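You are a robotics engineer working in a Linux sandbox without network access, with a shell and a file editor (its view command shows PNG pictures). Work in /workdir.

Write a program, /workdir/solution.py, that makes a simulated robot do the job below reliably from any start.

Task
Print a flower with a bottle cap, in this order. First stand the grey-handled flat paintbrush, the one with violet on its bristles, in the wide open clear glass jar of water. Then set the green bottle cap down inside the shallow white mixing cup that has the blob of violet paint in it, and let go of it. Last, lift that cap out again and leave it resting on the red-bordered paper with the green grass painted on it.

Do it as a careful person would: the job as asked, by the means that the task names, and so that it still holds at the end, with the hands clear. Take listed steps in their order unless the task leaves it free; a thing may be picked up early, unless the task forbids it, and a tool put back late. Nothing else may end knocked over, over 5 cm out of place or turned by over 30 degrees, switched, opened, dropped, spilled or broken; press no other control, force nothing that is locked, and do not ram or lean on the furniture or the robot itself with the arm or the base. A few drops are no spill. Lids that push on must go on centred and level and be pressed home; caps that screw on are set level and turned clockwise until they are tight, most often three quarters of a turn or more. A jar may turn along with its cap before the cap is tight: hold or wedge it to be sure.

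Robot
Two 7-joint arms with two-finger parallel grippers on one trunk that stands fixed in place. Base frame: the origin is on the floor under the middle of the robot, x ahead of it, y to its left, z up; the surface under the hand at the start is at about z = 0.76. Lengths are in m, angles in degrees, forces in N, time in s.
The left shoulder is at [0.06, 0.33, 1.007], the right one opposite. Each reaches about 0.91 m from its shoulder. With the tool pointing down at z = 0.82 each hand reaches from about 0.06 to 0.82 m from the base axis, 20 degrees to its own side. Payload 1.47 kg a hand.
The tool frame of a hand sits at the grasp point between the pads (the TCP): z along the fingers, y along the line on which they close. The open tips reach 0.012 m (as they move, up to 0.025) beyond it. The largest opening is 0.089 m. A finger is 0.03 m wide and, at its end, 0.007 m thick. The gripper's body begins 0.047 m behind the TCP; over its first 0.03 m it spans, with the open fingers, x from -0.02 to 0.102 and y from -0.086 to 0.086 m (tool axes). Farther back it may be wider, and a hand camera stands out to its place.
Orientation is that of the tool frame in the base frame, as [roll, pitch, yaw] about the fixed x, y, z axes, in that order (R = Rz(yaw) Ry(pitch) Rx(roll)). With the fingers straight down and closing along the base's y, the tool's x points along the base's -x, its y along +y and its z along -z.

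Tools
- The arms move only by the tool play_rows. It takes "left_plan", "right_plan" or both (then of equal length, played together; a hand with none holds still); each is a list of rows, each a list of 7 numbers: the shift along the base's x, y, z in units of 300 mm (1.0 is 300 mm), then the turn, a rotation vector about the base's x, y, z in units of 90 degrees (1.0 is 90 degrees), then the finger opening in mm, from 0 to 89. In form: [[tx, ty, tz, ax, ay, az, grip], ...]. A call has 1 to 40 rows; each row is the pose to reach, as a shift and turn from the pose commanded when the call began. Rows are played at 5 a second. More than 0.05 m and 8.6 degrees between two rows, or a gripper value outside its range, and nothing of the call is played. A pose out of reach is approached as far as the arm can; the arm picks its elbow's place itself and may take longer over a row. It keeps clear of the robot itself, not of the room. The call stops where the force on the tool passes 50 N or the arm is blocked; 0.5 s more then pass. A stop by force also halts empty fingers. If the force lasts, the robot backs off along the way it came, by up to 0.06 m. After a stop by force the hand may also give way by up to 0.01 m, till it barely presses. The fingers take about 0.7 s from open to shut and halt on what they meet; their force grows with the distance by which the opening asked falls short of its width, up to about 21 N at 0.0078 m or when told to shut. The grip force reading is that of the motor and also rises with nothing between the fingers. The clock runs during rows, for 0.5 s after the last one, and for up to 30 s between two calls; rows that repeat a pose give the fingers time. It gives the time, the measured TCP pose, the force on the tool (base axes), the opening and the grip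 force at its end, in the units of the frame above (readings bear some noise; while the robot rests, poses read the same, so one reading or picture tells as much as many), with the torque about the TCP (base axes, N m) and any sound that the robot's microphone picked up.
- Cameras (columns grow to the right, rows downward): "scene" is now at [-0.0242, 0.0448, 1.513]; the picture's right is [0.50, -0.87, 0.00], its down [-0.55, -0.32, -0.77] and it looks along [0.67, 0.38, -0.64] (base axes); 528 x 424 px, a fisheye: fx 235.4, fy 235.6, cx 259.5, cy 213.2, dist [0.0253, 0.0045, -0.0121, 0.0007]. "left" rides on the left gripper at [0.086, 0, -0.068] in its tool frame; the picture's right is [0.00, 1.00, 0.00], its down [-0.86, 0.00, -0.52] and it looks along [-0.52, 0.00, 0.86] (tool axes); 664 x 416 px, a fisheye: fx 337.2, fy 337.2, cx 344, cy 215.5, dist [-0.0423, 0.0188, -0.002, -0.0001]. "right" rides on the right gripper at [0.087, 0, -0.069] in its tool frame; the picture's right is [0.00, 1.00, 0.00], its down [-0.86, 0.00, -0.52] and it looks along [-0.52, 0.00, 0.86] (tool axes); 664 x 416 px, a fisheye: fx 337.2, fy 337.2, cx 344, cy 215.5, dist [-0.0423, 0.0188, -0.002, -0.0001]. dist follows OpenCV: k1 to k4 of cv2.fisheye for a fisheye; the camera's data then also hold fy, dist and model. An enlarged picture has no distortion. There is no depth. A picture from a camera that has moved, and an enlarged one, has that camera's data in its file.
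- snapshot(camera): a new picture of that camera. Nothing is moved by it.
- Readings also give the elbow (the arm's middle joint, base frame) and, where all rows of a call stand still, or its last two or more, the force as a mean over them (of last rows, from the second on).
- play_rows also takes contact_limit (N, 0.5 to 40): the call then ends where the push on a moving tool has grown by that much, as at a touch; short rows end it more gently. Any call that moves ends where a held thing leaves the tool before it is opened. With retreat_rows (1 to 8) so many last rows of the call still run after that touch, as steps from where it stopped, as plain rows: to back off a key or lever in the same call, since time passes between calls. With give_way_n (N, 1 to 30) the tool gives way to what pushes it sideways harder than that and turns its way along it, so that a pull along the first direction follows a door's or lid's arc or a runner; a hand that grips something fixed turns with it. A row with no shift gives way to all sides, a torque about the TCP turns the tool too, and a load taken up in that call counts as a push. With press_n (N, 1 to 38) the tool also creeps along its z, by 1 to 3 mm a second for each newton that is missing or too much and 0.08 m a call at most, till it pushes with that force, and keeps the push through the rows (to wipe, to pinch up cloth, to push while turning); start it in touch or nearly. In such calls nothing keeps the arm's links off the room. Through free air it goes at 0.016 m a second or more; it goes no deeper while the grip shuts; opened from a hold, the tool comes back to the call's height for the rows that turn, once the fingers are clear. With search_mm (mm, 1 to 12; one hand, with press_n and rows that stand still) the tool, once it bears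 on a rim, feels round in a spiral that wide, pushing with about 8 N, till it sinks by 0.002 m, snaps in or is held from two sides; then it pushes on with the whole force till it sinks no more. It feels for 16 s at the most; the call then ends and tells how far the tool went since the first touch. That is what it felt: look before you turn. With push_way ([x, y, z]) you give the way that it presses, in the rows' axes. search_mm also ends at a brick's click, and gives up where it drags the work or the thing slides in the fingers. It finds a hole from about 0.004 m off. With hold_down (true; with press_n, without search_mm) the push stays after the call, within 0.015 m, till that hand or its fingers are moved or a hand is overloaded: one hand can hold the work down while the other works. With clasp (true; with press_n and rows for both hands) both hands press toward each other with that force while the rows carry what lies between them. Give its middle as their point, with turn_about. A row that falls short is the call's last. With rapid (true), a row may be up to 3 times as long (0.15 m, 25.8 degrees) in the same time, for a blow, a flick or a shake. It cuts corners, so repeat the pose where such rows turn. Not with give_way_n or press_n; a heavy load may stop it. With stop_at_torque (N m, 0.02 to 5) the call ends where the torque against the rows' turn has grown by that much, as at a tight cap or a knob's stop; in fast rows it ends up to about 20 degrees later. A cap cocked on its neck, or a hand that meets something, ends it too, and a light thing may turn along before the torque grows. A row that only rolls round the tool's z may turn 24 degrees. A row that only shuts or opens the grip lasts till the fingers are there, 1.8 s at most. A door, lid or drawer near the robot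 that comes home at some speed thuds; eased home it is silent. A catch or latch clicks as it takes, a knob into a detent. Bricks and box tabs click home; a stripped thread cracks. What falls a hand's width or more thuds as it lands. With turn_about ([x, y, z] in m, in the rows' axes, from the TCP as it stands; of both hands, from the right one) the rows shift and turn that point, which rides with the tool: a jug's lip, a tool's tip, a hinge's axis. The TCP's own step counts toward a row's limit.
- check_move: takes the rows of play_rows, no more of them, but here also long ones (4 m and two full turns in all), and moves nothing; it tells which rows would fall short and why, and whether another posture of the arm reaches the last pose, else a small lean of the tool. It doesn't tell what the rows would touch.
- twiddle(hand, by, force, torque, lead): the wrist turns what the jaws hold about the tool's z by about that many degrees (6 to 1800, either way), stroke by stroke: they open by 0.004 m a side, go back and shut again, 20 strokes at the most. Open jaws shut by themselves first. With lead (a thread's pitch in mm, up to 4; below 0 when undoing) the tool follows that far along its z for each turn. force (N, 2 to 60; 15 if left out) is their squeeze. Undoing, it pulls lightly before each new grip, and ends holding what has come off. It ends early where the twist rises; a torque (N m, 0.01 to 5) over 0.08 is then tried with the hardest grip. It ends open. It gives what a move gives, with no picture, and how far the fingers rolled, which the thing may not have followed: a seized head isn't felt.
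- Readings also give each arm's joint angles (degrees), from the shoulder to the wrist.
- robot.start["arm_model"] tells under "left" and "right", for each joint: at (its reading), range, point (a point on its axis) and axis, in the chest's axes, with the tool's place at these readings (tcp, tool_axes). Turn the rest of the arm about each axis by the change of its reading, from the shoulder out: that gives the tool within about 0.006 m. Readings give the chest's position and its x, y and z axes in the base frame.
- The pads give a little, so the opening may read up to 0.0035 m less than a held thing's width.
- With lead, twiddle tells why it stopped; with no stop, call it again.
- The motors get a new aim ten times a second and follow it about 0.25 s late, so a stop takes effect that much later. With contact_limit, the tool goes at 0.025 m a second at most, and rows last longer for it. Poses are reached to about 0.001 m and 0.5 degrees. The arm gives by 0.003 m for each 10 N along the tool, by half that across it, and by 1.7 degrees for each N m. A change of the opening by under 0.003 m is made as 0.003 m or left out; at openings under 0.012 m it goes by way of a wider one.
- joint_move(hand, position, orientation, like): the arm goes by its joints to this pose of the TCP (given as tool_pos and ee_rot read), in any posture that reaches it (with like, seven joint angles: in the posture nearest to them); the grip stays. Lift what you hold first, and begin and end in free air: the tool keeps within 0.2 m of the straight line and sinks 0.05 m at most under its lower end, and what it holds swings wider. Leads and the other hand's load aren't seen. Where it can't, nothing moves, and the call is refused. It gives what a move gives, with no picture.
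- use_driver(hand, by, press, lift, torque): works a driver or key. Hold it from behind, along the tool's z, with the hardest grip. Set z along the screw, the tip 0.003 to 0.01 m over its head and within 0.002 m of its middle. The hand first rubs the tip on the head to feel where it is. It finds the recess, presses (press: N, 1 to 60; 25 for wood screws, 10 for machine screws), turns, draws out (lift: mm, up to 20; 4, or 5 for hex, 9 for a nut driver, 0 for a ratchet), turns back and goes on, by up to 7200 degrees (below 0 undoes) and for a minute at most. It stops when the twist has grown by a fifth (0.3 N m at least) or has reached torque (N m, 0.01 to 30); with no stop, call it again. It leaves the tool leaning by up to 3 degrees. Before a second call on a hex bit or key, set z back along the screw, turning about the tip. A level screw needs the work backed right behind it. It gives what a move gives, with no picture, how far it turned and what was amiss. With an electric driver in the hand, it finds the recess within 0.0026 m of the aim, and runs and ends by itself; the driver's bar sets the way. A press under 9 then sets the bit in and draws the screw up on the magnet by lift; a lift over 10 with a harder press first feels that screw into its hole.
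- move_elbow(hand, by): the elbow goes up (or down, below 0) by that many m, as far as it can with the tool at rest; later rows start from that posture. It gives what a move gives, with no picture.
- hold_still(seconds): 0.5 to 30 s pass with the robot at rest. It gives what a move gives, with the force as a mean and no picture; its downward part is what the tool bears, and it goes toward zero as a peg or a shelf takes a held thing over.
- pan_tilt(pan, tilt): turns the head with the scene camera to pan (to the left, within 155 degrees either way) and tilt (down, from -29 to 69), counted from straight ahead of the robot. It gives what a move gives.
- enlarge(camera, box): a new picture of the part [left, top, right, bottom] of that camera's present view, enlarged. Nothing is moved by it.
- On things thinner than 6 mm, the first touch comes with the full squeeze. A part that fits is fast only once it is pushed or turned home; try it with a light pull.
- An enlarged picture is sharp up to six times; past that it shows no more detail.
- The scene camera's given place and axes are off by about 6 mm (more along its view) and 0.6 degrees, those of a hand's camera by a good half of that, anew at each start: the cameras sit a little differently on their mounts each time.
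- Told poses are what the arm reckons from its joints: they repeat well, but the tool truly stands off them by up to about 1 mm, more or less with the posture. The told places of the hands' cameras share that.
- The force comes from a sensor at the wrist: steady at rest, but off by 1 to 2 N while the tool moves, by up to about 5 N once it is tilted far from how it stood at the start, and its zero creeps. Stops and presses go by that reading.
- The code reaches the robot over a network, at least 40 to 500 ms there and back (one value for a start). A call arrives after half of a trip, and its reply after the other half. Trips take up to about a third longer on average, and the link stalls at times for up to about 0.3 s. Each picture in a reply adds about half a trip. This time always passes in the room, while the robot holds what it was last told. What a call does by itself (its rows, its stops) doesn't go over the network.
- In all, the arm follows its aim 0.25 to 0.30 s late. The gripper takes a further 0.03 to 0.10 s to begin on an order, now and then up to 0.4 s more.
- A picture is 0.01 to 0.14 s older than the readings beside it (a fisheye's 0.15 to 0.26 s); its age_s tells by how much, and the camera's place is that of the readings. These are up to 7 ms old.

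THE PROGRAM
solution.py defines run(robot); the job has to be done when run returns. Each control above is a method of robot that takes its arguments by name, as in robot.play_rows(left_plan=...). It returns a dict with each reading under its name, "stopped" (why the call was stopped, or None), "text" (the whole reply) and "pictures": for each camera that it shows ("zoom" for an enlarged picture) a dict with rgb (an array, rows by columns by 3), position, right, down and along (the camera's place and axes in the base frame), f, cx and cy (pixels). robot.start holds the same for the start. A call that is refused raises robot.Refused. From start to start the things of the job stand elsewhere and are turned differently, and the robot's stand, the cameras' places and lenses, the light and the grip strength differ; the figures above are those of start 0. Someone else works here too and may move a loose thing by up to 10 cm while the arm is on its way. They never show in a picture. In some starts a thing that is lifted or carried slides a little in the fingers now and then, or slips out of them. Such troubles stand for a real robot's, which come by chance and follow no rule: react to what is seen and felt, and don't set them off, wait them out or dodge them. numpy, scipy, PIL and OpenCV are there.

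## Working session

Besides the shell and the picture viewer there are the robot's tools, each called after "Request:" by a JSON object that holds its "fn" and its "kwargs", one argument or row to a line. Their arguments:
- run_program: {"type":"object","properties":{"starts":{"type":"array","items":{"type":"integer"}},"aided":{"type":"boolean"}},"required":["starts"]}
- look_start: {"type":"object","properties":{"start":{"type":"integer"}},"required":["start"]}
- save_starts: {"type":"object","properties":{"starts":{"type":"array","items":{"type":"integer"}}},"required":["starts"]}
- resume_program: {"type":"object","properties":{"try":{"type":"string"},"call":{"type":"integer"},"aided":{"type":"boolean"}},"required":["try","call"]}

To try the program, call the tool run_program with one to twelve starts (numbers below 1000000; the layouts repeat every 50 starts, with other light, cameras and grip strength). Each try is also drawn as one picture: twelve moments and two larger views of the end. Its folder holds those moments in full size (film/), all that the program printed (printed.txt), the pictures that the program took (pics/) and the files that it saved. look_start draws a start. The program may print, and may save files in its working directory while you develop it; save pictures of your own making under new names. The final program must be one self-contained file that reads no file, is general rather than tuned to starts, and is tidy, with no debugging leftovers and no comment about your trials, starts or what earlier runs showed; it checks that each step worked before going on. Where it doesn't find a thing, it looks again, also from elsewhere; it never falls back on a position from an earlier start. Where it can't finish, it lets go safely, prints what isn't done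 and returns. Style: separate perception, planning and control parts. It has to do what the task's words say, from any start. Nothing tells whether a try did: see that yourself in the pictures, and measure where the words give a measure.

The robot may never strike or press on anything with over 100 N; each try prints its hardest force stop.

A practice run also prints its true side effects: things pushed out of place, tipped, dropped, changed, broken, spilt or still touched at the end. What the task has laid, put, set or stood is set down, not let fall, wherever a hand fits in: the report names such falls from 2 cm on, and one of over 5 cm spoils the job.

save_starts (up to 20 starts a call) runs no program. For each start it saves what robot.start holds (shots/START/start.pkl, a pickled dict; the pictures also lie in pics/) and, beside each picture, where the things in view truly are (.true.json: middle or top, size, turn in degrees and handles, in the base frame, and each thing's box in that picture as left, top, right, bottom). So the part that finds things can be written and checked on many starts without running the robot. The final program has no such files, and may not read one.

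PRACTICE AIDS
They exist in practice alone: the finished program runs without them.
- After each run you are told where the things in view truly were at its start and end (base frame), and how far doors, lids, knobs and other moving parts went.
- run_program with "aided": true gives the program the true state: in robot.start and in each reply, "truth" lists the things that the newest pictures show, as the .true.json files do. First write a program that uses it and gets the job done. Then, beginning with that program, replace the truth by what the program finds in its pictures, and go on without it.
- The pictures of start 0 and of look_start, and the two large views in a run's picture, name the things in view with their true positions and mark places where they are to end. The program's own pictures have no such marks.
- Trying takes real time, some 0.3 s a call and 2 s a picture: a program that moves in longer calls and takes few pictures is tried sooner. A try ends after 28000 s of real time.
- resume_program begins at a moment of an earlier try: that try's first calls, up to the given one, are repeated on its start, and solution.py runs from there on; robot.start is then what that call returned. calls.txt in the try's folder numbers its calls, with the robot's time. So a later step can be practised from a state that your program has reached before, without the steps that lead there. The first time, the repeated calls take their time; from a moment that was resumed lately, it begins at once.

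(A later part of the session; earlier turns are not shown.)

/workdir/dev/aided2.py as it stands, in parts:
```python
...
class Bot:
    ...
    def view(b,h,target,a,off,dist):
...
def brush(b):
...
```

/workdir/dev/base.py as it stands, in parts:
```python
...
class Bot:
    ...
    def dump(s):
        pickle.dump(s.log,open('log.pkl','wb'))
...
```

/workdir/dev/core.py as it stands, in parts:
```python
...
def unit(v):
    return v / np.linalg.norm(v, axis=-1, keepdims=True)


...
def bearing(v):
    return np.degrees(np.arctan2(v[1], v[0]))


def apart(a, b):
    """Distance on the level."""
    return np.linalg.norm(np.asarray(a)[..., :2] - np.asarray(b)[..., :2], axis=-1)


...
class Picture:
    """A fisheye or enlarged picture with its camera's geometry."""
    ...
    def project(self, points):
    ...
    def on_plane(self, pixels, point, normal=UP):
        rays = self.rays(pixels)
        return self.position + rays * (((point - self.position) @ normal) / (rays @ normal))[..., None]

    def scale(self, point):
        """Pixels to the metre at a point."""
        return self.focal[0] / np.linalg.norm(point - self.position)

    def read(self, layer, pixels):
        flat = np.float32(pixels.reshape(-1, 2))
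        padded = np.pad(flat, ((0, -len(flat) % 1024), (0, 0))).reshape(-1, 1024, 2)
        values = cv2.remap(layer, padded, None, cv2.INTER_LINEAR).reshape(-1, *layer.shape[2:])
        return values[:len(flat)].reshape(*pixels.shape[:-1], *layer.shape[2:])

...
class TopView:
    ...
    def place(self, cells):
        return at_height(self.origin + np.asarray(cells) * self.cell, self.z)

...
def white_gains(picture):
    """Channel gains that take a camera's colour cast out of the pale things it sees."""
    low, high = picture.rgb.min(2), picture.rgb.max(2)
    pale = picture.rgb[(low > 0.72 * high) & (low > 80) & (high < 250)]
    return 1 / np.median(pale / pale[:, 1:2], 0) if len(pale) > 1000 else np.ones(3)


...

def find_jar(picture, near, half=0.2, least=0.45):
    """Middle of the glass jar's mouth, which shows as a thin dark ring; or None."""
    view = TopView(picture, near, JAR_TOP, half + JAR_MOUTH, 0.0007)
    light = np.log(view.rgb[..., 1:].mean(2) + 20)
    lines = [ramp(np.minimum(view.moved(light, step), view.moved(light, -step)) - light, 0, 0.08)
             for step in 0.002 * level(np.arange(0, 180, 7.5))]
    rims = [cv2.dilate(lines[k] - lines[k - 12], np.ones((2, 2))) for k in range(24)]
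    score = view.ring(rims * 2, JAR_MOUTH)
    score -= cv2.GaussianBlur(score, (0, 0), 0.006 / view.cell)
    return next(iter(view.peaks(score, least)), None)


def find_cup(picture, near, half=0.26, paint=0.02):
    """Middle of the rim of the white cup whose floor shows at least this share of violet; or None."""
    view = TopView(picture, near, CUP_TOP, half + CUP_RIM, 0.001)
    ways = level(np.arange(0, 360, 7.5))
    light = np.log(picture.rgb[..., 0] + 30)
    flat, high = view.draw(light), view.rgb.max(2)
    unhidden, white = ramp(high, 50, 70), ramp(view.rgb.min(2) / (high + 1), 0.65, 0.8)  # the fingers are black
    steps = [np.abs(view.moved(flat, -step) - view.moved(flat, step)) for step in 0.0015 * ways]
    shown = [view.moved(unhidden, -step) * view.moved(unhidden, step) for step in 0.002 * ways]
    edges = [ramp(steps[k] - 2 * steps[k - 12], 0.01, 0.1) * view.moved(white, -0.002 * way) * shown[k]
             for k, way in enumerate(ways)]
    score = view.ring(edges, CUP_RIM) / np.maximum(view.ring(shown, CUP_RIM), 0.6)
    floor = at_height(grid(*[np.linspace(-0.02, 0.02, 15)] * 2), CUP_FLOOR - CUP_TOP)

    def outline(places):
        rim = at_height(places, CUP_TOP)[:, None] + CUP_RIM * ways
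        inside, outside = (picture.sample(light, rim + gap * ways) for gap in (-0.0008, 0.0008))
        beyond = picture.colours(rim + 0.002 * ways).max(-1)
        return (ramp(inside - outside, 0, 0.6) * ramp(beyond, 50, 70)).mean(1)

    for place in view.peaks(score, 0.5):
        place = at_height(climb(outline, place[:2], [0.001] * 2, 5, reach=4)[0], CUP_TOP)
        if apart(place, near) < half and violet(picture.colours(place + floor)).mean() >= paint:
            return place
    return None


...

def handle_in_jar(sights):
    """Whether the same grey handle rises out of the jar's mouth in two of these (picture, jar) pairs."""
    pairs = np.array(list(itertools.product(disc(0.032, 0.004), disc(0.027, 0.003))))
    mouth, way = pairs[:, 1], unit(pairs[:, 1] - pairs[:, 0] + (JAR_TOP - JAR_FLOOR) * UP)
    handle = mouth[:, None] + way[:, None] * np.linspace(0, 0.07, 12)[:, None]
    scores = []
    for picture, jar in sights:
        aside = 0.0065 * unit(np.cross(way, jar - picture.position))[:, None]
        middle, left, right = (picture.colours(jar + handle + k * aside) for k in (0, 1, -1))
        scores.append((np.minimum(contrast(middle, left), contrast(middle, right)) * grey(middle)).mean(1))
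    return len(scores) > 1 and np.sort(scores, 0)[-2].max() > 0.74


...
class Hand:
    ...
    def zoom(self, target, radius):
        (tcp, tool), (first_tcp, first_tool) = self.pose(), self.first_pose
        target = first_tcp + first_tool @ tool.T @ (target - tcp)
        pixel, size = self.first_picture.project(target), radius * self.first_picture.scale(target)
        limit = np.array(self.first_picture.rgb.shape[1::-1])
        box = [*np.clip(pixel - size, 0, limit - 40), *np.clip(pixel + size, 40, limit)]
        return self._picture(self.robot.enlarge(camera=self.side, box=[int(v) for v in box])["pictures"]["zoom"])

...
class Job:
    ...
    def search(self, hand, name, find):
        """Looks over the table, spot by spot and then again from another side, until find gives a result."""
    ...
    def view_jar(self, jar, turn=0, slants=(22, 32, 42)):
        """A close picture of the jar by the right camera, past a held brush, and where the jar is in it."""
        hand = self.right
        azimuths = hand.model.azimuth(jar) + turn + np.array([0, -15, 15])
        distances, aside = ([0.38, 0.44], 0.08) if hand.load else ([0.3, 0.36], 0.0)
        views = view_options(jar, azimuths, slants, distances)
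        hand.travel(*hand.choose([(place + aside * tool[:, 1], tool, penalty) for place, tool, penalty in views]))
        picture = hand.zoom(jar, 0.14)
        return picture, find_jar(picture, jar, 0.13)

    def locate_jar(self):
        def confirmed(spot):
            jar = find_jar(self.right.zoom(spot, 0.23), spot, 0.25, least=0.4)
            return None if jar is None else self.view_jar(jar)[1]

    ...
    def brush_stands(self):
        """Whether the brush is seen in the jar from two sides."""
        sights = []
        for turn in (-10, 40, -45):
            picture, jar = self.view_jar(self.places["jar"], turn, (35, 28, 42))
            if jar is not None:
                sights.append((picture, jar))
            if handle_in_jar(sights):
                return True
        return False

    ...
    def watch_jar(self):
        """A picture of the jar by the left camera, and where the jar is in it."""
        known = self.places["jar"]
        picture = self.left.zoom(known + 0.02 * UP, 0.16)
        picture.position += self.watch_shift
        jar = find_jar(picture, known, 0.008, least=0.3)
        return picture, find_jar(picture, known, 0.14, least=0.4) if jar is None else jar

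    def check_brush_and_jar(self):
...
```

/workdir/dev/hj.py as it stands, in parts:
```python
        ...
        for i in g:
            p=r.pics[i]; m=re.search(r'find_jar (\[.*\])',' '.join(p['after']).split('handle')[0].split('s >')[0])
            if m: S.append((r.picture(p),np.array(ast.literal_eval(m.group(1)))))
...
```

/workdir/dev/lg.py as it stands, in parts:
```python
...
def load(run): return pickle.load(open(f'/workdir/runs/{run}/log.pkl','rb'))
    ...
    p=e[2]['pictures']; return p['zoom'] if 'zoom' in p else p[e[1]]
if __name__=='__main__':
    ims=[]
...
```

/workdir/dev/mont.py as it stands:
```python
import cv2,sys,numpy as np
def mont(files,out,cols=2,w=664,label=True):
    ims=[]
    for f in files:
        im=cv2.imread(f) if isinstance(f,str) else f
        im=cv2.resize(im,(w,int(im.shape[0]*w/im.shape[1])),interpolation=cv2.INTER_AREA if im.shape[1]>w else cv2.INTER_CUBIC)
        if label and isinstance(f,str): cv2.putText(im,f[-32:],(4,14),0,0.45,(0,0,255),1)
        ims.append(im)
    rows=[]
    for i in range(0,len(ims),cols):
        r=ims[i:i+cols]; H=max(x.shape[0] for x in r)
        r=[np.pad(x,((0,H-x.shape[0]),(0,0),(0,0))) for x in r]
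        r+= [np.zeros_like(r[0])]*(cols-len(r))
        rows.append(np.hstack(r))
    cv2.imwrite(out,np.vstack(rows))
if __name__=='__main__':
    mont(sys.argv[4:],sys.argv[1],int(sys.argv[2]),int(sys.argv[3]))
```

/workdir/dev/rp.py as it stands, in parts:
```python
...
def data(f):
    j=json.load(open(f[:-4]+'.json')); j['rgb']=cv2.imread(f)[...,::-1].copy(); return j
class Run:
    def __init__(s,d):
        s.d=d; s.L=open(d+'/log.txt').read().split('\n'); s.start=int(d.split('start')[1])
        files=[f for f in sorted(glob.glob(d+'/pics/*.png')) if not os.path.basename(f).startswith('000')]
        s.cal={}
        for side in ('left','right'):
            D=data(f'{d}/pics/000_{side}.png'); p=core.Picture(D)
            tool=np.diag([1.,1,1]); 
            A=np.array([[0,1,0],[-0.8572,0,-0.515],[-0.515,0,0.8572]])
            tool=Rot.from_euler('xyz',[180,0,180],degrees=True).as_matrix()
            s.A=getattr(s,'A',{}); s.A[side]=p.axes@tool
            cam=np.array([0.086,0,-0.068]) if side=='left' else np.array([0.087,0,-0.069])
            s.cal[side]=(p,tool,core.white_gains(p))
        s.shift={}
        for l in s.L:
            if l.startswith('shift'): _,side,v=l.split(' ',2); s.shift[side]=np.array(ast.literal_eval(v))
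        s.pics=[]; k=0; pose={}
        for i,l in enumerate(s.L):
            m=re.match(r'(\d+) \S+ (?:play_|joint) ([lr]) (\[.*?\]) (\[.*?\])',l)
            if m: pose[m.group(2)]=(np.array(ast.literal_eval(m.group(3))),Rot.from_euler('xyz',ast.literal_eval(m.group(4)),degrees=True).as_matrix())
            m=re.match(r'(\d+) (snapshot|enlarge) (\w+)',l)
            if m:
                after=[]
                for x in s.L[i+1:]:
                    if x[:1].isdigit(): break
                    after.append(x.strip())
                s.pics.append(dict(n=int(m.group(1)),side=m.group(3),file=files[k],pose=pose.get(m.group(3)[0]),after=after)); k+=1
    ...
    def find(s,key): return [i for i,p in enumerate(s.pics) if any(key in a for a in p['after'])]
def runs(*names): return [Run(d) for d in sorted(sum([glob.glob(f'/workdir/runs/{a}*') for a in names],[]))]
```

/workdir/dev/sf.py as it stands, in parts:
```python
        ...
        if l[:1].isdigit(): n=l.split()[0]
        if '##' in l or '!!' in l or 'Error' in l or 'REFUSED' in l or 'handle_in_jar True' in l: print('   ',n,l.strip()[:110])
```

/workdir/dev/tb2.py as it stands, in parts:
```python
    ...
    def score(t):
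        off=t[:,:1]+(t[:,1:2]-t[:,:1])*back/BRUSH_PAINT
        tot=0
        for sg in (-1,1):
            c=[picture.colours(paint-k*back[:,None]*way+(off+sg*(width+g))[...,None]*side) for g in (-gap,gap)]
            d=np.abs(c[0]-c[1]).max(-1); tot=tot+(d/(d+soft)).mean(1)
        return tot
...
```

View /workdir/view/a.png

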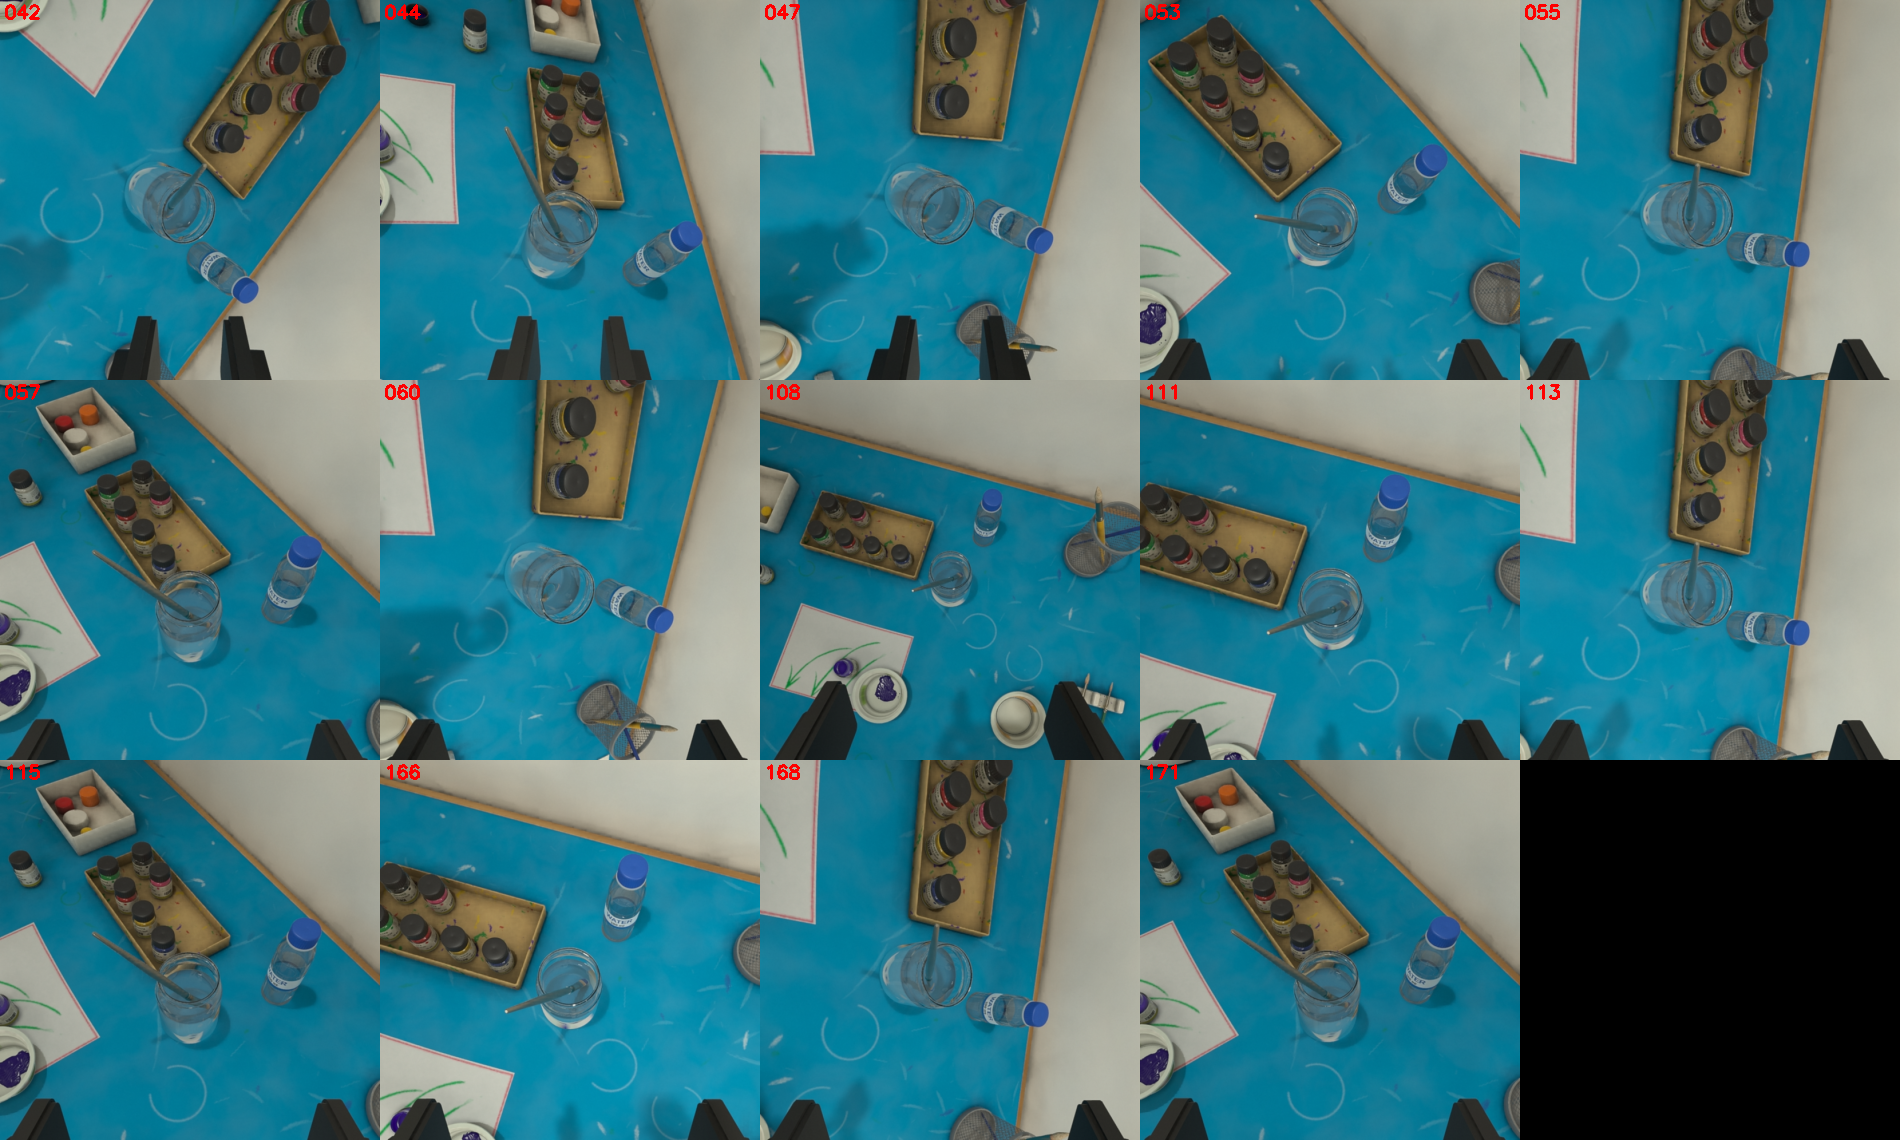

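```bash
cd /workdir/dev && cat > hj2.py <<'E'
import sys,glob,json,inspect,itertools,pickle,numpy as np
import core
from rp import data
src=inspect.getsource(core.handle_in_jar)
exec(src[:src.index('    return len')].replace('def handle_in_jar','def hscores')+'    return np.array(scores),mouth,way\n',core.__dict__)
def sights(d,nums,jar):
    g=core.white_gains(core.Picture(data(d+'/pics/000_right.png'))); S=[]
    for n in nums:
        p=core.Picture(data(f'{d}/pics/{n}_zoom.png'),0.0,g); S.append((p,core.find_jar(p,np.array(jar),0.13)))
    return S
if __name__=='__main__':
    d='/workdir/runs/022_start641944'; nums=['042','044','047','053','055','057','060','111','113','115','166','168','171']
    S=sights(d,nums,[0.839,-0.091,0.8475]); sc,mouth,way=core.hscores(S)
    k=np.argmax(sc.mean(0)); print(mouth[k],way[k])
    for n,(p,j),s in zip(nums,S,sc):
        v=core.unit(p.position-j); print(n,j.round(4),'az',core.bearing(-v).round(),'slant',np.degrees(np.arccos(v[2])).round(),'angle to handle',np.degrees(np.arccos(v@way[k])).round(),'true',s[k].round(2),'max',s.max().round(2))
    for t in ([0,1,2],[4,5,6],[8,9],[11,12]): print(t,np.sort(sc[t],0)[-2].max().round(2))
E
python3 hj2.py
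```

```text
Traceback (most recent call last):
  File "/workdir/dev/hj2.py", line 13, in <module>
    S=sights(d,nums,[0.839,-0.091,0.8475]); sc,mouth,way=core.hscores(S)
                                                         ~~~~~~~~~~~~^^^
  File "<string>", line 8, in hscores
TypeError: unsupported operand type(s) for -: 'NoneType' and 'float'
```

```bash
cd /workdir/dev && sed -i 's|    S=sights(d,nums,\[0.839,-0.091,0.8475\]); sc|    S=sights(d,nums,[0.839,-0.091,0.8475]); print([(n,j is not None) for n,(p,j) in zip(nums,S)]); S=[(p,np.array([0.839,-0.091,0.8475]) if j is None else j) for p,j in S]; sc|' hj2.py && python3 hj2.py
```

```text
[('042', True), ('044', True), ('047', True), ('053', True), ('055', True), ('057', False), ('060', True), ('111', True), ('113', True), ('115', False), ('166', True), ('168', True), ('171', False)]
[-0.021  0.006  0.   ] [-0.48691348  0.15148419  0.86021381]
042 [ 0.8403 -0.0925  0.8475] az 7.0 slant 35.0 angle to handle 13.0 true 0.78 max 0.85
044 [ 0.8382 -0.0932  0.8475] az 58.0 slant 34.0 angle to handle 38.0 true 0.91 max 0.98
047 [ 0.8396 -0.0925  0.8475] az -29.0 slant 35.0 angle to handle 7.0 true 0.65 max 0.95
053 [ 0.8382 -0.0925  0.8475] az 17.0 slant 21.0 angle to handle 17.0 true 0.88 max 0.98
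055 [ 0.8396 -0.0932  0.8475] az 6.0 slant 35.0 angle to handle 13.0 true 0.8 max 0.86
057 [ 0.839  -0.091   0.8475] az 58.0 slant 35.0 angle to handle 39.0 true 0.88 max 0.98
060 [ 0.8403 -0.0925  0.8475] az -29.0 slant 35.0 angle to handle 7.0 true 0.67 max 0.95
111 [ 0.8382 -0.0911  0.8475] az 17.0 slant 21.0 angle to handle 18.0 true 0.87 max 0.97
113 [ 0.8403 -0.0932  0.8475] az 7.0 slant 35.0 angle to handle 13.0 true 0.81 max 0.89
115 [ 0.839  -0.091   0.8475] az 58.0 slant 35.0 angle to handle 39.0 true 0.85 max 0.97
166 [ 0.8382 -0.0911  0.8475] az 18.0 slant 21.0 angle to handle 18.0 true 0.88 max 0.97
168 [ 0.8389 -0.0932  0.8475] az 7.0 slant 35.0 angle to handle 13.0 true 0.75 max 0.83
171 [ 0.839  -0.091   0.8475] az 58.0 slant 35.0 angle to handle 39.0 true 0.86 max 0.98
[0, 1, 2] 0.82
[4, 5, 6] 0.89
[8, 9] 0.83
[11, 12] 0.8
```

```bash
cd /workdir/dev && cat > /tmp/js.py <<'E'
import sys; sys.path.insert(0,'/workdir/dev')
from hj2 import *
src=inspect.getsource(core.find_jar)
exec(src[:src.index('    return next')].replace('def find_jar','def jscore')+'    k=np.unravel_index(score.argmax(),score.shape); return view.place(k),score.max()\n',core.__dict__)
d='/workdir/runs/022_start641944'; jar=np.array([0.839,-0.091,0.8475])
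g=core.white_gains(core.Picture(data(d+'/pics/000_right.png')))
for n in ['042','044','047','055','057','060','113','115','168','171','174']:
    out=[]
    for sh in ([0,0,0],[0.002,0,0],[0,0.002,0.002],[0,0,-0.003]):
        p=core.Picture(data(f'{d}/pics/{n}_zoom.png'),np.array(sh),g); out.append(round(float(core.jscore(p,jar,0.13)[1]),2))
    print(n,out,round(float(core.jscore(p,jar,0.008)[1]),2))
S=sights(d,['042','047'],jar); print(np.sort(core.hscores(S)[0],0)[-2].max())
E
python3 /tmp/js.py
```

```text
042 [0.64, 0.64, 0.61, 0.6] 0.6
044 [0.45, 0.45, 0.42, 0.45] 0.48
047 [0.7, 0.69, 0.67, 0.66] 0.64
055 [0.63, 0.64, 0.58, 0.59] 0.61
057 [0.44, 0.45, 0.41, 0.47] 0.48
060 [0.68, 0.69, 0.66, 0.68] 0.68
113 [0.64, 0.63, 0.62, 0.62] 0.61
115 [0.43, 0.43, 0.41, 0.46] 0.46
168 [0.63, 0.63, 0.62, 0.58] 0.61
171 [0.43, 0.45, 0.41, 0.49] 0.49
174 [0.72, 0.72, 0.75, 0.68] 0.67
0.7099214
```

```bash
cd /workdir/dev && python3 - <<'E'
s=open('core.py').read()
def rep(a,b):
    global s
    assert s.count(a)==1,a
    s=s.replace(a,b)
rep('''def find_cup(picture''','''def track_jar(picture, known):
    """The jar round the place where it was last seen; at that very place a fainter ring will do."""
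    jar = find_jar(picture, known, 0.008, least=0.3)
    return find_jar(picture, known, 0.14, least=0.4) if jar is None else jar


def find_cup(picture''')
rep('''        jar = find_jar(picture, known, 0.008, least=0.3)
        return picture, find_jar(picture, known, 0.14, least=0.4) if jar is None else jar
''','''        return picture, track_jar(picture, known)
''')
rep('''"""A close picture of the jar by the right camera, past a held brush, and where the jar is in it."""''','''"""A close picture of the jar by the right camera, past a held brush."""''')
rep('''        picture = hand.zoom(jar, 0.14)
        return picture, find_jar(picture, jar, 0.13)
''','''        return hand.zoom(jar, 0.14)
''')
rep('''return None if jar is None else self.view_jar(jar)[1]''','''return None if jar is None else find_jar(self.view_jar(jar), jar, 0.13)''')
rep('''        sights = []
        for turn in (-10, 40, -45):
            picture, jar = self.view_jar(self.places["jar"], turn, (35, 28, 42))
            if jar is not None:
''','''        sights, low, steep = [], (35, 28, 42), (22, 32, 42)
        for turn, slants in ((-10, low), (40, low), (-45, low), (0, steep)):
            picture = self.view_jar(self.places["jar"], turn, slants)
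            jar = track_jar(picture, self.places["jar"])
            if jar is not None:
''')
open('core.py','w').write(s)
E
cat > hj3.py <<'E'
from rp import *; import hj2,core,sys
pos=[];neg=[]
for r in runs(*sys.argv[1:]):
    idx=r.find('handle_in_jar'); groups=[]
    for i in idx:
        if groups and groups[-1][-1]==i-1: groups[-1].append(i)
        else: groups.append([i])
    for g in groups[:3]:
        last=' '.join(r.pics[g[-1]]['after']); ok='handle_in_jar True' in last
        js=[np.array(ast.literal_eval(m.group(1))) for i in range(g[0]) for a in r.pics[i]['after'] for m in [re.search(r'find_jar (\[.*\])',a)] if m]
        known=js[-1]; use=list(g)
        if not ok and r.pics[g[0]-1]['side']=='right' and 'find_jar [' in ' '.join(r.pics[g[0]-1]['after']): use.append(g[0]-1)
        S=[(p,core.track_jar(p,known)) for p in (r.picture(r.pics[i]) for i in use)]
        off=[None if j is None else round(float(core.apart(j,known))*1000) for p,j in S]
        S=[x for x in S if x[1] is not None]
        v=round(float(np.sort(core.hscores(S)[0],0)[-2].max()),2) if len(S)>1 else None
        (pos if ok else neg).append((v,r.d.split('/')[-1],off))
print('pos',len(pos),sorted(pos,key=lambda x:x[0] or 0)[:6]); print('worst offsets',sorted(pos,key=lambda x:-max(o if o is not None else 99 for o in x[2]))[:4]); print('neg',sorted(neg,key=lambda x:-(x[0] or 0)))
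E
time python3 hj3.py 014 015 016 017 018 019 020
```

```text
Traceback (most recent call last):
  File "/workdir/dev/hj3.py", line 3, in <module>
    for r in runs(*sys.argv[1:]):
             ~~~~^^^^^^^^^^^^^^^
  File "/workdir/dev/rp.py", line 38, in runs
    def runs(*names): return [Run(d) for d in sorted(sum([glob.glob(f'/workdir/runs/{a}*') for a in names],[]))]
                              ~~~^^^
  File "/workdir/dev/rp.py", line 13, in __init__
    D=data(f'{d}/pics/000_{side}.png'); p=core.Picture(D)
  File "/workdir/dev/rp.py", line 6, in data
    j=json.load(open(f[:-4]+'.json')); j['rgb']=cv2.imread(f)[...,::-1].copy(); return j
                ~~~~^^^^^^^^^^^^^^^^
FileNotFoundError: [Errno 2] No such file or directory: '/workdir/runs/017_start103/pics/000_left.json'

real	0m2.644s
user	0m2.567s
sys	0m0.150s
```

```bash
cd /workdir/dev && ls ../runs | sed 's/_.*//' | uniq -c | tr '\n' ' '; ls ../runs/017_start103/pics | head -5; sed -i 's|for a in names\],\[\]))\]|for a in names],[])) if os.path.exists(d+"/pics/000_left.json")]|' rp.py; time python3 hj3.py 014 015 016 017 018 019 020
```

```text
      1 002       1 004       1 005       1 006       2 007       1 008       1 009      12 010       2 011      12 012      12 013       8 014       8 015      10 016       1 017      12 018       6 019      12 020      10 021      10 022 049_left.json
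049_left.png
052_left.json
052_left.png
058_left.json
pos 50 [(0.76, '016_start109', [0, 1]), (0.76, '020_start973309', [1, 1]), (0.82, '020_start333303', [4, 2]), (0.83, '015_start110', [3, 3]), (0.85, '018_start166', [1, 2]), (0.87, '016_start111', [0, 2])]
worst offsets [(0.94, '014_start104', [8, 10]), (0.96, '016_start104', [4, 2]), (0.98, '019_start400117', [4, 3]), (0.82, '020_start333303', [4, 2])]
neg [(0.95, '014_start107', [5, 5, 4]), (0.8, '015_start102', [1, 1, 2, 1]), (0.79, '014_start102', [1, 2, 2, 1]), (0.78, '015_start102', [2, 2, 1, 0]), (0.77, '014_start102', [1, 1, 2, 1]), (0.69, '014_start102', [1, 0, 1, 0]), (0.69, '019_start400117', [1, 0, 1, 1]), (0.68, '015_start102', [1, 1, 1, 1]), (0.68, '015_start108', [2, 3, 2, 1]), (0.68, '016_start102', [2, 1, 1, 0]), (0.67, '014_start108', [2, 1, 1, 1]), (0.67, '014_start108', [2, 2, 2, 0]), (0.66, '015_start100', [1, 1, 1, 1]), (0.65, '014_start101', [1, 1, 1, 0]), (0.64, '014_start108', [2, 2, 4, 0]), (0.62, '015_start110', [1, 1, 1, 0]), (0.62, '016_start116', [2, 1, 3, 0]), (0.61, '014_start100', [0, 1, 2, 0]), (0.61, '014_start101', [2, 1, 1, 1]), (0.59, '014_start100', [2, 3, 1, 0]), (0.58, '014_start100', [1, 1, 1, 0]), (0.57, '014_start101', [1, 2, 0, 0]), (0.55, '015_start101', [1, 0, 1, 1])]
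real	0m49.585s
user	0m44.359s
sys	0m2.852s
```

```bash
cd /workdir/dev && cat > hj4.py <<'E'
from rp import *; import hj2,core,sys,pickle
G=[]
for r in runs(*sys.argv[1:]):
    idx=r.find('handle_in_jar'); groups=[]
    for i in idx:
        if groups and groups[-1][-1]==i-1: groups[-1].append(i)
        else: groups.append([i])
    for g in groups[:3]:
        last=' '.join(r.pics[g[-1]]['after']); ok='handle_in_jar True' in last
        js=[np.array(ast.literal_eval(m.group(1))) for i in range(g[0]) for a in r.pics[i]['after'] for m in [re.search(r'find_jar (\[.*\])',a)] if m]
        known=js[-1]; use=list(g)
        if not ok and r.pics[g[0]-1]['side']=='right' and 'find_jar [' in ' '.join(r.pics[g[0]-1]['after']): use.append(g[0]-1)
        S=[(p,core.track_jar(p,known)) for p in (r.picture(r.pics[i]) for i in use)]
        G.append((r.d.split('/')[-1],r.pics[g[0]]['n'],ok,[x for x in S if x[1] is not None]))
# unlogged runs
for d in sorted(glob.glob('/workdir/runs/02[12]*')):
    P=sorted(glob.glob(d+'/pics/*.png')); g=core.white_gains(core.Picture(data(d+'/pics/000_right.png')))
    zs=[p for p in P if 'zoom' in p and p<[p for p in P if p.endswith('left.png') and '000_' not in p][0]]
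    pics=[core.Picture(data(z),0.0,g) for z in zs]
    # the watcher's pictures come just before the checks
    k=max(i for i,p in enumerate(pics[:16]) if i and np.linalg.norm(p.position-pics[i-1].position)<0.003)
    c=pics[k+1].on_plane(np.array(pics[k+1].rgb.shape[1::-1])/2,core.JAR_TOP*core.UP); known=core.find_jar(pics[k+1],c,0.05,0.35)
    use=[p for p in pics[k+1:k+4] if np.linalg.norm(p.position-known)<0.4]
    G.append((d.split('/')[-1],k,True,[x for x in [(p,core.track_jar(p,known)) for p in use] if x[1] is not None]))
for x in G:
    for p,j in x[3]: p.rgb=np.float16(p.rgb)
pickle.dump(G,open('/tmp/hj.pkl','wb')); print(len(G))
E
python3 hj4.py 014 015 016 018 019 020 && cat > /tmp/v.py <<'E'
import sys; sys.path.insert(0,'/workdir/dev')
import pickle,numpy as np,cv2,hj2,core
from mont import mont
G=pickle.load(open('/tmp/hj.pkl','rb')); fs=[]
for name,n,ok,S in G:
    if ok: continue
    for p,j in S: p.rgb=np.float32(p.rgb)
    sc,mouth,way=core.hscores(S); v=np.sort(sc,0)[-2]; k=v.argmax()
    if v[k]<0.74: continue
    print(name,n,v[k],sc[:,k].round(2),mouth[k],way[k])
    for i in range(4):
        if i>=len(S): fs.append(np.zeros((300,300,3),np.uint8)); continue
        p,j=S[i]; im=np.uint8(p.rgb.clip(0,255))[...,::-1].copy()
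        for q in p.project(j+mouth[k]+way[k]*np.linspace(0,0.07,4)[:,None]): cv2.circle(im,tuple(np.int32(q)),2,(0,0,255),-1)
        c=np.int32(p.project(j)); h=int(0.09*p.scale(j)); im=cv2.resize(im[max(c[1]-h,0):c[1]+h,max(c[0]-h,0):c[0]+h],(300,300)); cv2.putText(im,f'{name[:3]} {name[9:]} {sc[i,k]:.2f}',(4,18),0,0.6,(0,0,255),2); fs.append(im)
mont(fs,'/workdir/view/a.png',4,300)
E
python3 /tmp/v.py
```

```text
93
014_start102 52 0.7939768 [0.21 0.79 0.1  0.87] [-0.006  0.018  0.   ] [-0.31004605 -0.07154909  0.94802541]
014_start102 73 0.76798075 [0.25 0.8  0.13 0.77] [-0.006  0.018  0.   ] [-0.31004605 -0.07154909  0.94802541]
014_start107 82 0.95440364 [0.95 0.45 0.97] [ 0.009 -0.003  0.   ] [-0.18427115  0.11056269  0.9766371 ]
015_start102 54 0.7815435 [0.3  0.82 0.1  0.78] [-0.006  0.018  0.   ] [-0.31004605 -0.07154909  0.94802541]
015_start102 76 0.79673785 [0.28 0.8  0.1  0.8 ] [-0.006  0.018  0.   ] [-0.31004605 -0.07154909  0.94802541]
```

View /workdir/view/a.png

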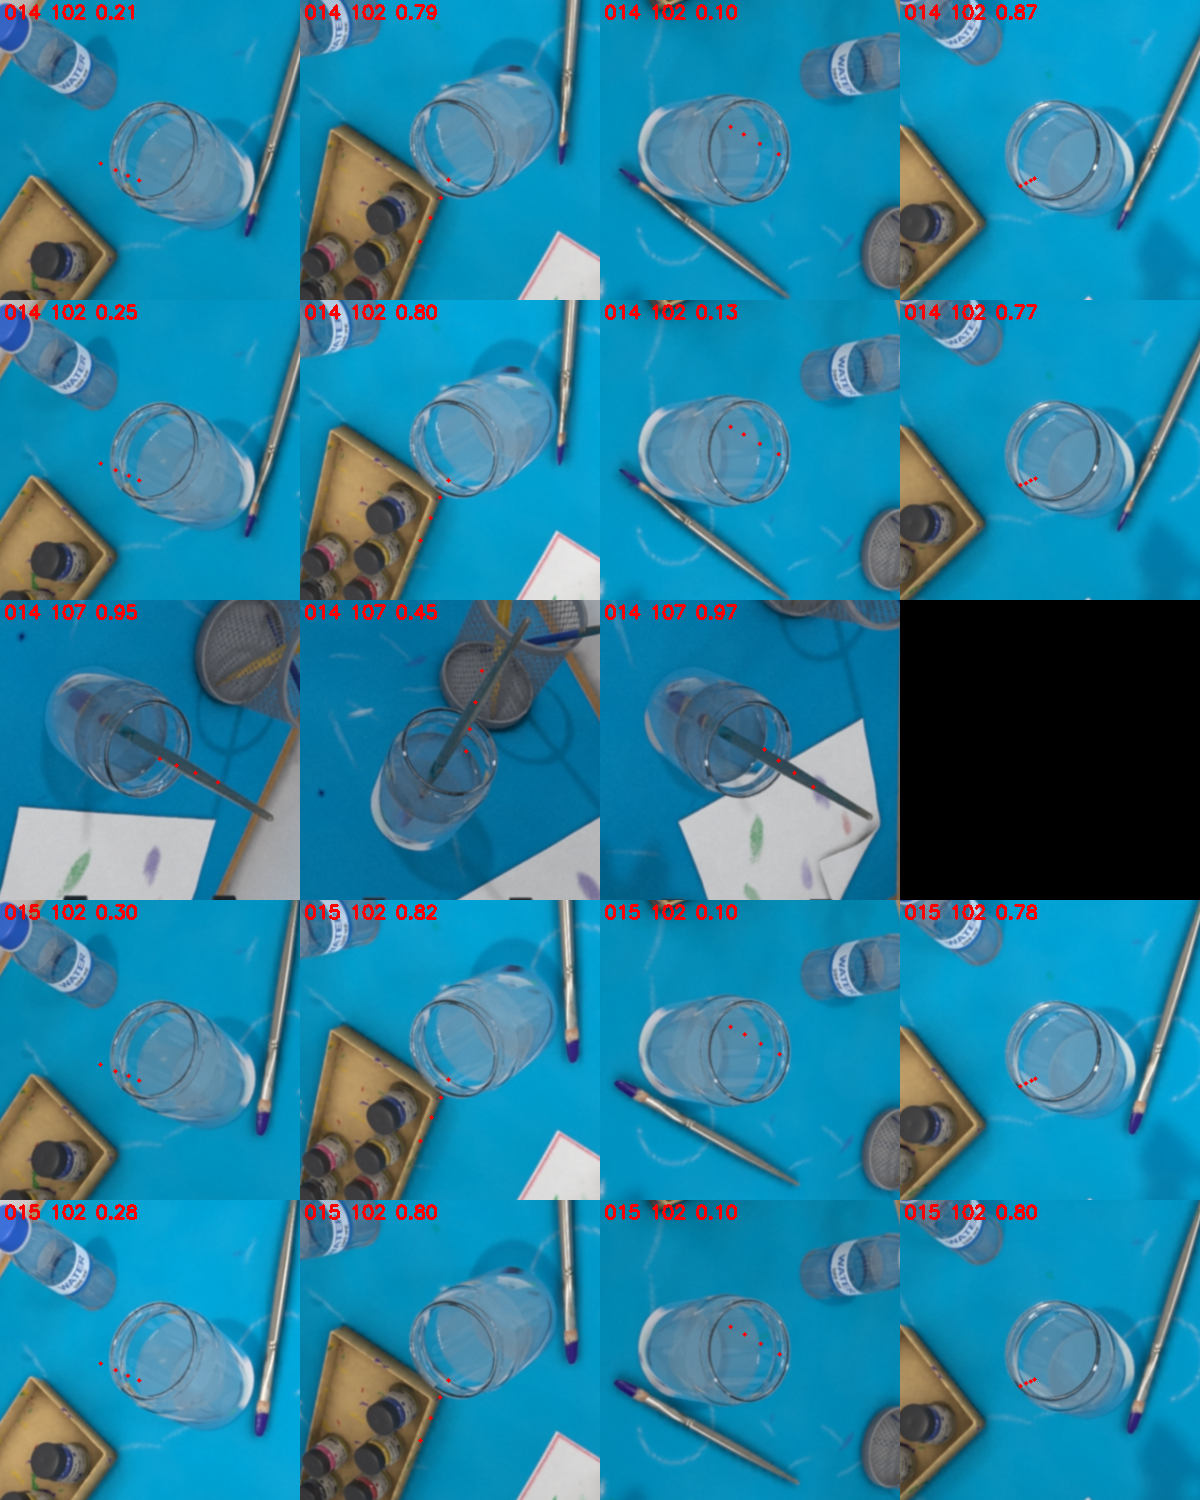

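```bash
cd /workdir/dev && cat > /tmp/v.py <<'E'
import sys; sys.path.insert(0,'/workdir/dev')
import pickle,numpy as np,cv2,hj2,core
G=pickle.load(open('/tmp/hj.pkl','rb')); R=[]
for name,n,ok,S in G:
    if name=='014_start107' and n==82: ok=True
    for p,j in S: p.rgb=np.float32(p.rgb)
    R.append((name,n,ok,core.hscores(S)[0]))
d='/workdir/runs/022_start641944'; jar=np.array([0.839,-0.091,0.8475]); g=core.white_gains(core.Picture(hj2.data(d+'/pics/000_right.png')))
for nums in (['042','044','047','053'],['055','057','060','111'],['042','047','053']):
    S=[(p,core.track_jar(p,jar)) for p in (core.Picture(hj2.data(f'{d}/pics/{n}_zoom.png'),0.0,g) for n in nums)]
    R.append(('641944',nums[0],True,core.hscores(S)[0]))
rules={'second':lambda s:np.sort(s,0)[-2].max(),'mean':lambda s:s.mean(0).max(),'both':lambda s:np.minimum(np.sort(s,0)[-2],s.mean(0)+0.08).max()}
for rn,f in rules.items():
    print(rn)
    for k in (2,3,4):
        p=sorted(round(float(f(s[:k])),2) for _,_,ok,s in R if ok and len(s)>=k); q=sorted((round(float(f(s[:k])),2) for _,_,ok,s in R if not ok and len(s)>=k),reverse=True)
        print('  ',k,'pos',len(p),p[:9],'neg',len(q),q[:5])
    print('   best over k, pos',sorted((round(max(float(f(s[:k])) for k in range(2,len(s)+1)),2),nm[-6:],len(s)) for nm,_,ok,s in R if ok)[:6])
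E
python3 /tmp/v.py
```

```text
second
   2 pos 73 [0.68, 0.7, 0.7, 0.71, 0.73, 0.74, 0.76, 0.76, 0.76] neg 22 [0.6, 0.59, 0.58, 0.58, 0.57]
   3 pos 13 [0.79, 0.81, 0.83, 0.85, 0.91, 0.92, 0.94, 0.95, 0.96] neg 22 [0.69, 0.67, 0.65, 0.64, 0.62]
   4 pos 2 [0.91, 0.93] neg 22 [0.8, 0.79, 0.78, 0.77, 0.69]Traceback (most recent call last):
  File "/tmp/v.py", line 18, in <module>
    print('   best over k, pos',sorted((round(max(float(f(s[:k])) for k in range(2,len(s)+1)),2),nm[-6:],len(s)) for nm,_,ok,s in R if ok)[:6])
                                ~~~~~~^^^^^^^^^^^^^^^^^^^^^^^^^^^^^^^^^^^^^^^^^^^^^^^^^^^^^^^^^^^^^^^^^^^^^^^^^^^^^^^^^^^^^^^^^^^^^^^^^^^^
  File "/tmp/v.py", line 18, in <genexpr>
    print('   best over k, pos',sorted((round(max(float(f(s[:k])) for k in range(2,len(s)+1)),2),nm[-6:],len(s)) for nm,_,ok,s in R if ok)[:6])
                                              ~~~^^^^^^^^^^^^^^^^^^^^^^^^^^^^^^^^^^^^^^^^^^^^
ValueError: max() iterable argument is empty
```

```bash
cd /workdir/dev && sed -i 's/for nm,_,ok,s in R if ok)\[:6\])/for nm,_,ok,s in R if ok and len(s)>1)[:6],[nm for nm,_,ok,s in R if len(s)<2])/' /tmp/v.py && python3 /tmp/v.py
```

```text
second
   2 pos 73 [0.68, 0.7, 0.7, 0.71, 0.73, 0.74, 0.76, 0.76, 0.76] neg 22 [0.6, 0.59, 0.58, 0.58, 0.57]
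   3 pos 13 [0.79, 0.81, 0.83, 0.85, 0.91, 0.92, 0.94, 0.95, 0.96] neg 22 [0.69, 0.67, 0.65, 0.64, 0.62]
   4 pos 2 [0.91, 0.93] neg 22 [0.8, 0.79, 0.78, 0.77, 0.69]
   best over k, pos [(0.76, '973309', 2), (0.76, 'art109', 2), (0.79, '641944', 3), (0.8, 't58248', 2), (0.81, '641944', 3), (0.82, '333303', 2)] ['022_start512340']
mean
   2 pos 73 [0.76, 0.77, 0.78, 0.8, 0.82, 0.83, 0.83, 0.83, 0.85] neg 22 [0.69, 0.65, 0.64, 0.64, 0.64]
   3 pos 13 [0.76, 0.78, 0.78, 0.81, 0.82, 0.83, 0.84, 0.87, 0.87] neg 22 [0.55, 0.53, 0.52, 0.52, 0.5]
   4 pos 2 [0.79, 0.81] neg 22 [0.56, 0.53, 0.5, 0.49, 0.49]
   best over k, pos [(0.76, '641944', 3), (0.78, '973309', 2), (0.82, '135595', 3), (0.82, 'art109', 2), (0.83, 'art106', 3), (0.83, 'tart39', 2)] ['022_start512340']
both
   2 pos 73 [0.68, 0.7, 0.7, 0.71, 0.73, 0.74, 0.76, 0.76, 0.76] neg 22 [0.6, 0.59, 0.58, 0.58, 0.57]
   3 pos 13 [0.79, 0.8, 0.83, 0.85, 0.86, 0.89, 0.92, 0.93, 0.94] neg 22 [0.6, 0.58, 0.58, 0.56, 0.56]
   4 pos 2 [0.86, 0.89] neg 22 [0.62, 0.58, 0.58, 0.57, 0.57]
   best over k, pos [(0.76, '973309', 2), (0.76, 'art109', 2), (0.79, '641944', 3), (0.8, 't58248', 2), (0.81, '641944', 3), (0.82, '333303', 2)] ['022_start512340']
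```

```bash
cd /workdir/dev && python3 - <<'E'
s=open('core.py').read()
def rep(a,b):
    global s
    assert s.count(a)==1,a
    s=s.replace(a,b)
rep('''"""Whether the same grey handle rises out of the jar's mouth in two of these (picture, jar) pairs."""''','''"""Whether one grey handle rises out of the jar in these (picture, jar) pairs: clearly in two, fairly in all."""''')
rep('''    return len(scores) > 1 and np.sort(scores, 0)[-2].max() > 0.74
''','''    return len(scores) > 1 and np.minimum(np.sort(scores, 0)[-2], np.mean(scores, 0) + 0.08).max() > 0.7
''')
rep('''"""Whether the brush is seen in the jar from two sides."""''','''"""Whether the brush is seen in the jar from several sides."""''')
open('core.py','w').write(s)
E
awk 'length>120' core.py | wc -l; diff core_v4.py core.py; cat faults.py | head -70; cat buildf.py
```

```text
0
273a274,279
> def track_jar(picture, known):
>     """The jar round the place where it was last seen; at that very place a fainter ring will do."""
>     jar = find_jar(picture, known, 0.008, least=0.3)
>     return find_jar(picture, known, 0.14, least=0.4) if jar is None else jar
> 
> 
421c427
<     """Whether the same grey handle rises out of the jar's mouth in two of these (picture, jar) pairs."""
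---
>     """Whether one grey handle rises out of the jar in these (picture, jar) pairs: clearly in two, fairly in all."""
430c436
<     return len(scores) > 1 and np.sort(scores, 0)[-2].max() > 0.74
---
>     return len(scores) > 1 and np.minimum(np.sort(scores, 0)[-2], np.mean(scores, 0) + 0.08).max() > 0.7
799c805
<         """A close picture of the jar by the right camera, past a held brush, and where the jar is in it."""
---
>         """A close picture of the jar by the right camera, past a held brush."""
805,806c811
<         picture = hand.zoom(jar, 0.14)
<         return picture, find_jar(picture, jar, 0.13)
---
>         return hand.zoom(jar, 0.14)
811c816
<             return None if jar is None else self.view_jar(jar)[1]
---
>             return None if jar is None else find_jar(self.view_jar(jar), jar, 0.13)
816,819c821,825
<         """Whether the brush is seen in the jar from two sides."""
<         sights = []
<         for turn in (-10, 40, -45):
<             picture, jar = self.view_jar(self.places["jar"], turn, (35, 28, 42))
---
>         """Whether the brush is seen in the jar from several sides."""
>         sights, low, steep = [], (35, 28, 42), (22, 32, 42)
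>         for turn, slants in ((-10, low), (40, low), (-45, low), (0, steep)):
>             picture = self.view_jar(self.places["jar"], turn, slants)
>             jar = track_jar(picture, self.places["jar"])
886,887c892
<         jar = find_jar(picture, known, 0.008, least=0.3)
<         return picture, find_jar(picture, known, 0.14, least=0.4) if jar is None else jar
---
>         return picture, track_jar(picture, known)

# ======== fault injection (development only) ========
_F={'spec':None,'job':None,'done':False,'off':{}}
def _drop(hand):
    _say('   ## drop')
    hand.robot.play_rows(**{hand.side+'_plan':[[0.0]*6+[45.0]]*2})
    hand.readings=hand.robot.play_rows(**{hand.side+'_plan':[[0.0]*6+[0.0]]*4})
def _fake(name,key):
    fn=globals()[name]
    def w(picture,near,*a,**k):
        o=_F['off'].get(key)
        if o is None: return fn(picture,near,*a,**k)
        r=fn(picture,np.array(near)-o,*a,**k)
        if r is None: return r
        return Paper(r.middle+o,r.heading) if key=='paper' else r+o
    globals()[name]=w
for _a in ('jar','cap','cup','paper'): _fake('find_'+_a,_a)
_tri=triangulate_brush
def triangulate_brush(*a):
    r=_tri(*a); o=_F['off'].pop('brush',None)
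    return r if o is None or r is None else Brush(r.butt+o,r.way)
_fb=find_bristles
def find_bristles(*a): return None if _F['spec'] and _F['spec'][0]=='blind' else _fb(*a)
def _is(kind): return _F['spec'] and _F['spec'][0]==kind and not _F['done']
def _end(key):
    if _F['off'].pop(key,None) is not None: _say('   ## true',key); _F['done']=True
_Job=Job
class Job(_Job):
    def locate_jar(s):
        super().locate_jar()
        if _F['spec'] is None:
            k=min(_JARS,key=lambda k:apart(_JARS[k],s.places['jar'])); _F['spec']=sp=_FAULTS.get(k,('none',)); _say('   ## layout',k,sp)
            if sp[0] in('jar0','jar1','jar2','jar3'): _F['off']['jar']=np.array([*sp[1],0]); s.places['jar']=s.places['jar']+_F['off']['jar']
            if sp[0] in('cap','cup','paper','brush'): _F['off'][sp[0]]=np.array([*sp[1],0])
    def post_watcher(s):
        if _is('jar0'): _end('jar')
        super().post_watcher()
        if _is('jar1'): _end('jar')
    def check_brush_and_jar(s):
        super().check_brush_and_jar()
        if _is('jar2'): _end('jar')
    def lower_brush(s):
        if _is('jar3'): _end('jar')
        super().lower_brush()
    def hover_over_jar(s):
        h=s.right
        if _is('slip'):
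            _F['done']=True; f=_F['spec'][1]; h.rise(); jar=s.places['jar']
            place,tool,q=h.choose(insertion_options(jar,h.model.azimuth(jar),s.held_brush)); place=place-0.09*tool@s.held_brush.way
            p,t=h.pose(); h.move(p+f*(place-p),Rot.from_rotvec(f*Rot.from_matrix(tool@t.T).as_rotvec()).as_matrix()@t); _drop(h)
        if _is('lay'):
            _F['done']=True; x,y,hd,lean=_F['spec'][1:]
            h.travel(*h.choose([(np.array([x,y,TABLE+0.15]),frame(hd-180,lean),0)])); _drop(h)
        if _is('swing'):
            _F['done']=True; R=Rot.from_euler('y',_F['spec'][1],degrees=True).as_matrix(); b=s.held_brush
            s.held_brush=Brush(R@b.butt+_F['spec'][2]*b.way,R@b.way)
        super().hover_over_jar()
    def hover_over(s,name,find):
        if name=='cup' and _is('capslip'):
            _F['done']=True; h=s.left; h.rise(s.HOVER); p=h.pose()[0]; f,o=_F['spec'][1:]
            s.go_over(p+f*(s.places['cup']-p)+np.array([*o,0])); _drop(h)
        return super().hover_over(name,find)
    def hover_over_paper(s):
        if _is('capslip2'):
            _F['done']=True; h=s.left; h.rise(s.HOVER); h.move(h.pose()[0]+np.array([*_F['spec'][1],0])); _drop(h)
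        return super().hover_over_paper()
    def lower_cap(s,*a):
        if _is('cup'): _end('cup')
        if _is('paper') and 'paper' in a[-1]: _end('paper')
        super().lower_cap(*a)
import sys; from truth import truth
J={s:truth(s)['water jar']['centre'][:2] for s in range(30)}
F=eval(sys.argv[1]); J={k:J[k] for k in F}
open('/workdir/solution.py','w').write(open('core.py').read()+open('wrap.py').read()+f'\n_JARS={J}\n_FAULTS={F}\n'+open('faults.py').read())
import py_compile; py_compile.compile('/workdir/solution.py',doraise=True); print('starts',[k+100 for k in F])
```

```bash
cd /workdir/dev && grep -h "## layout" ../runs/01[5-9]*/log.txt | grep -E "slip'|lay'|jar" | sort -u
```

```text
   ## layout 0 ('slip', 0.0)
   ## layout 1 ('slip', 0.4)
   ## layout 10 ('lay', 0.68, -0.2, 150, 5)
   ## layout 11 ('capslip', 1.0, (0.0, 0.015))
   ## layout 19 ('jar1', (0.05, 0.07))
   ## layout 2 ('slip', 0.75)
   ## layout 20 ('jar2', (-0.03, -0.02))
   ## layout 6 ('capslip', 0.0, (0.0, 0.0))
   ## layout 7 ('jar3', (-0.06, 0.03))
   ## layout 8 ('lay', 0.55, -0.1, 200, 5)
   ## layout 9 ('capslip', 0.5, (0.0, 0.0))
```

```bash
cd /workdir/dev && python3 buildf.py "{0:('slip',0.0),1:('slip',0.4),8:('lay',0.55,-0.1,200,5),19:('jar1',(0.05,0.07)),11:('capslip',1.0,(0.0,0.015))}"
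```

```text
starts [100, 101, 108, 119, 111]
```

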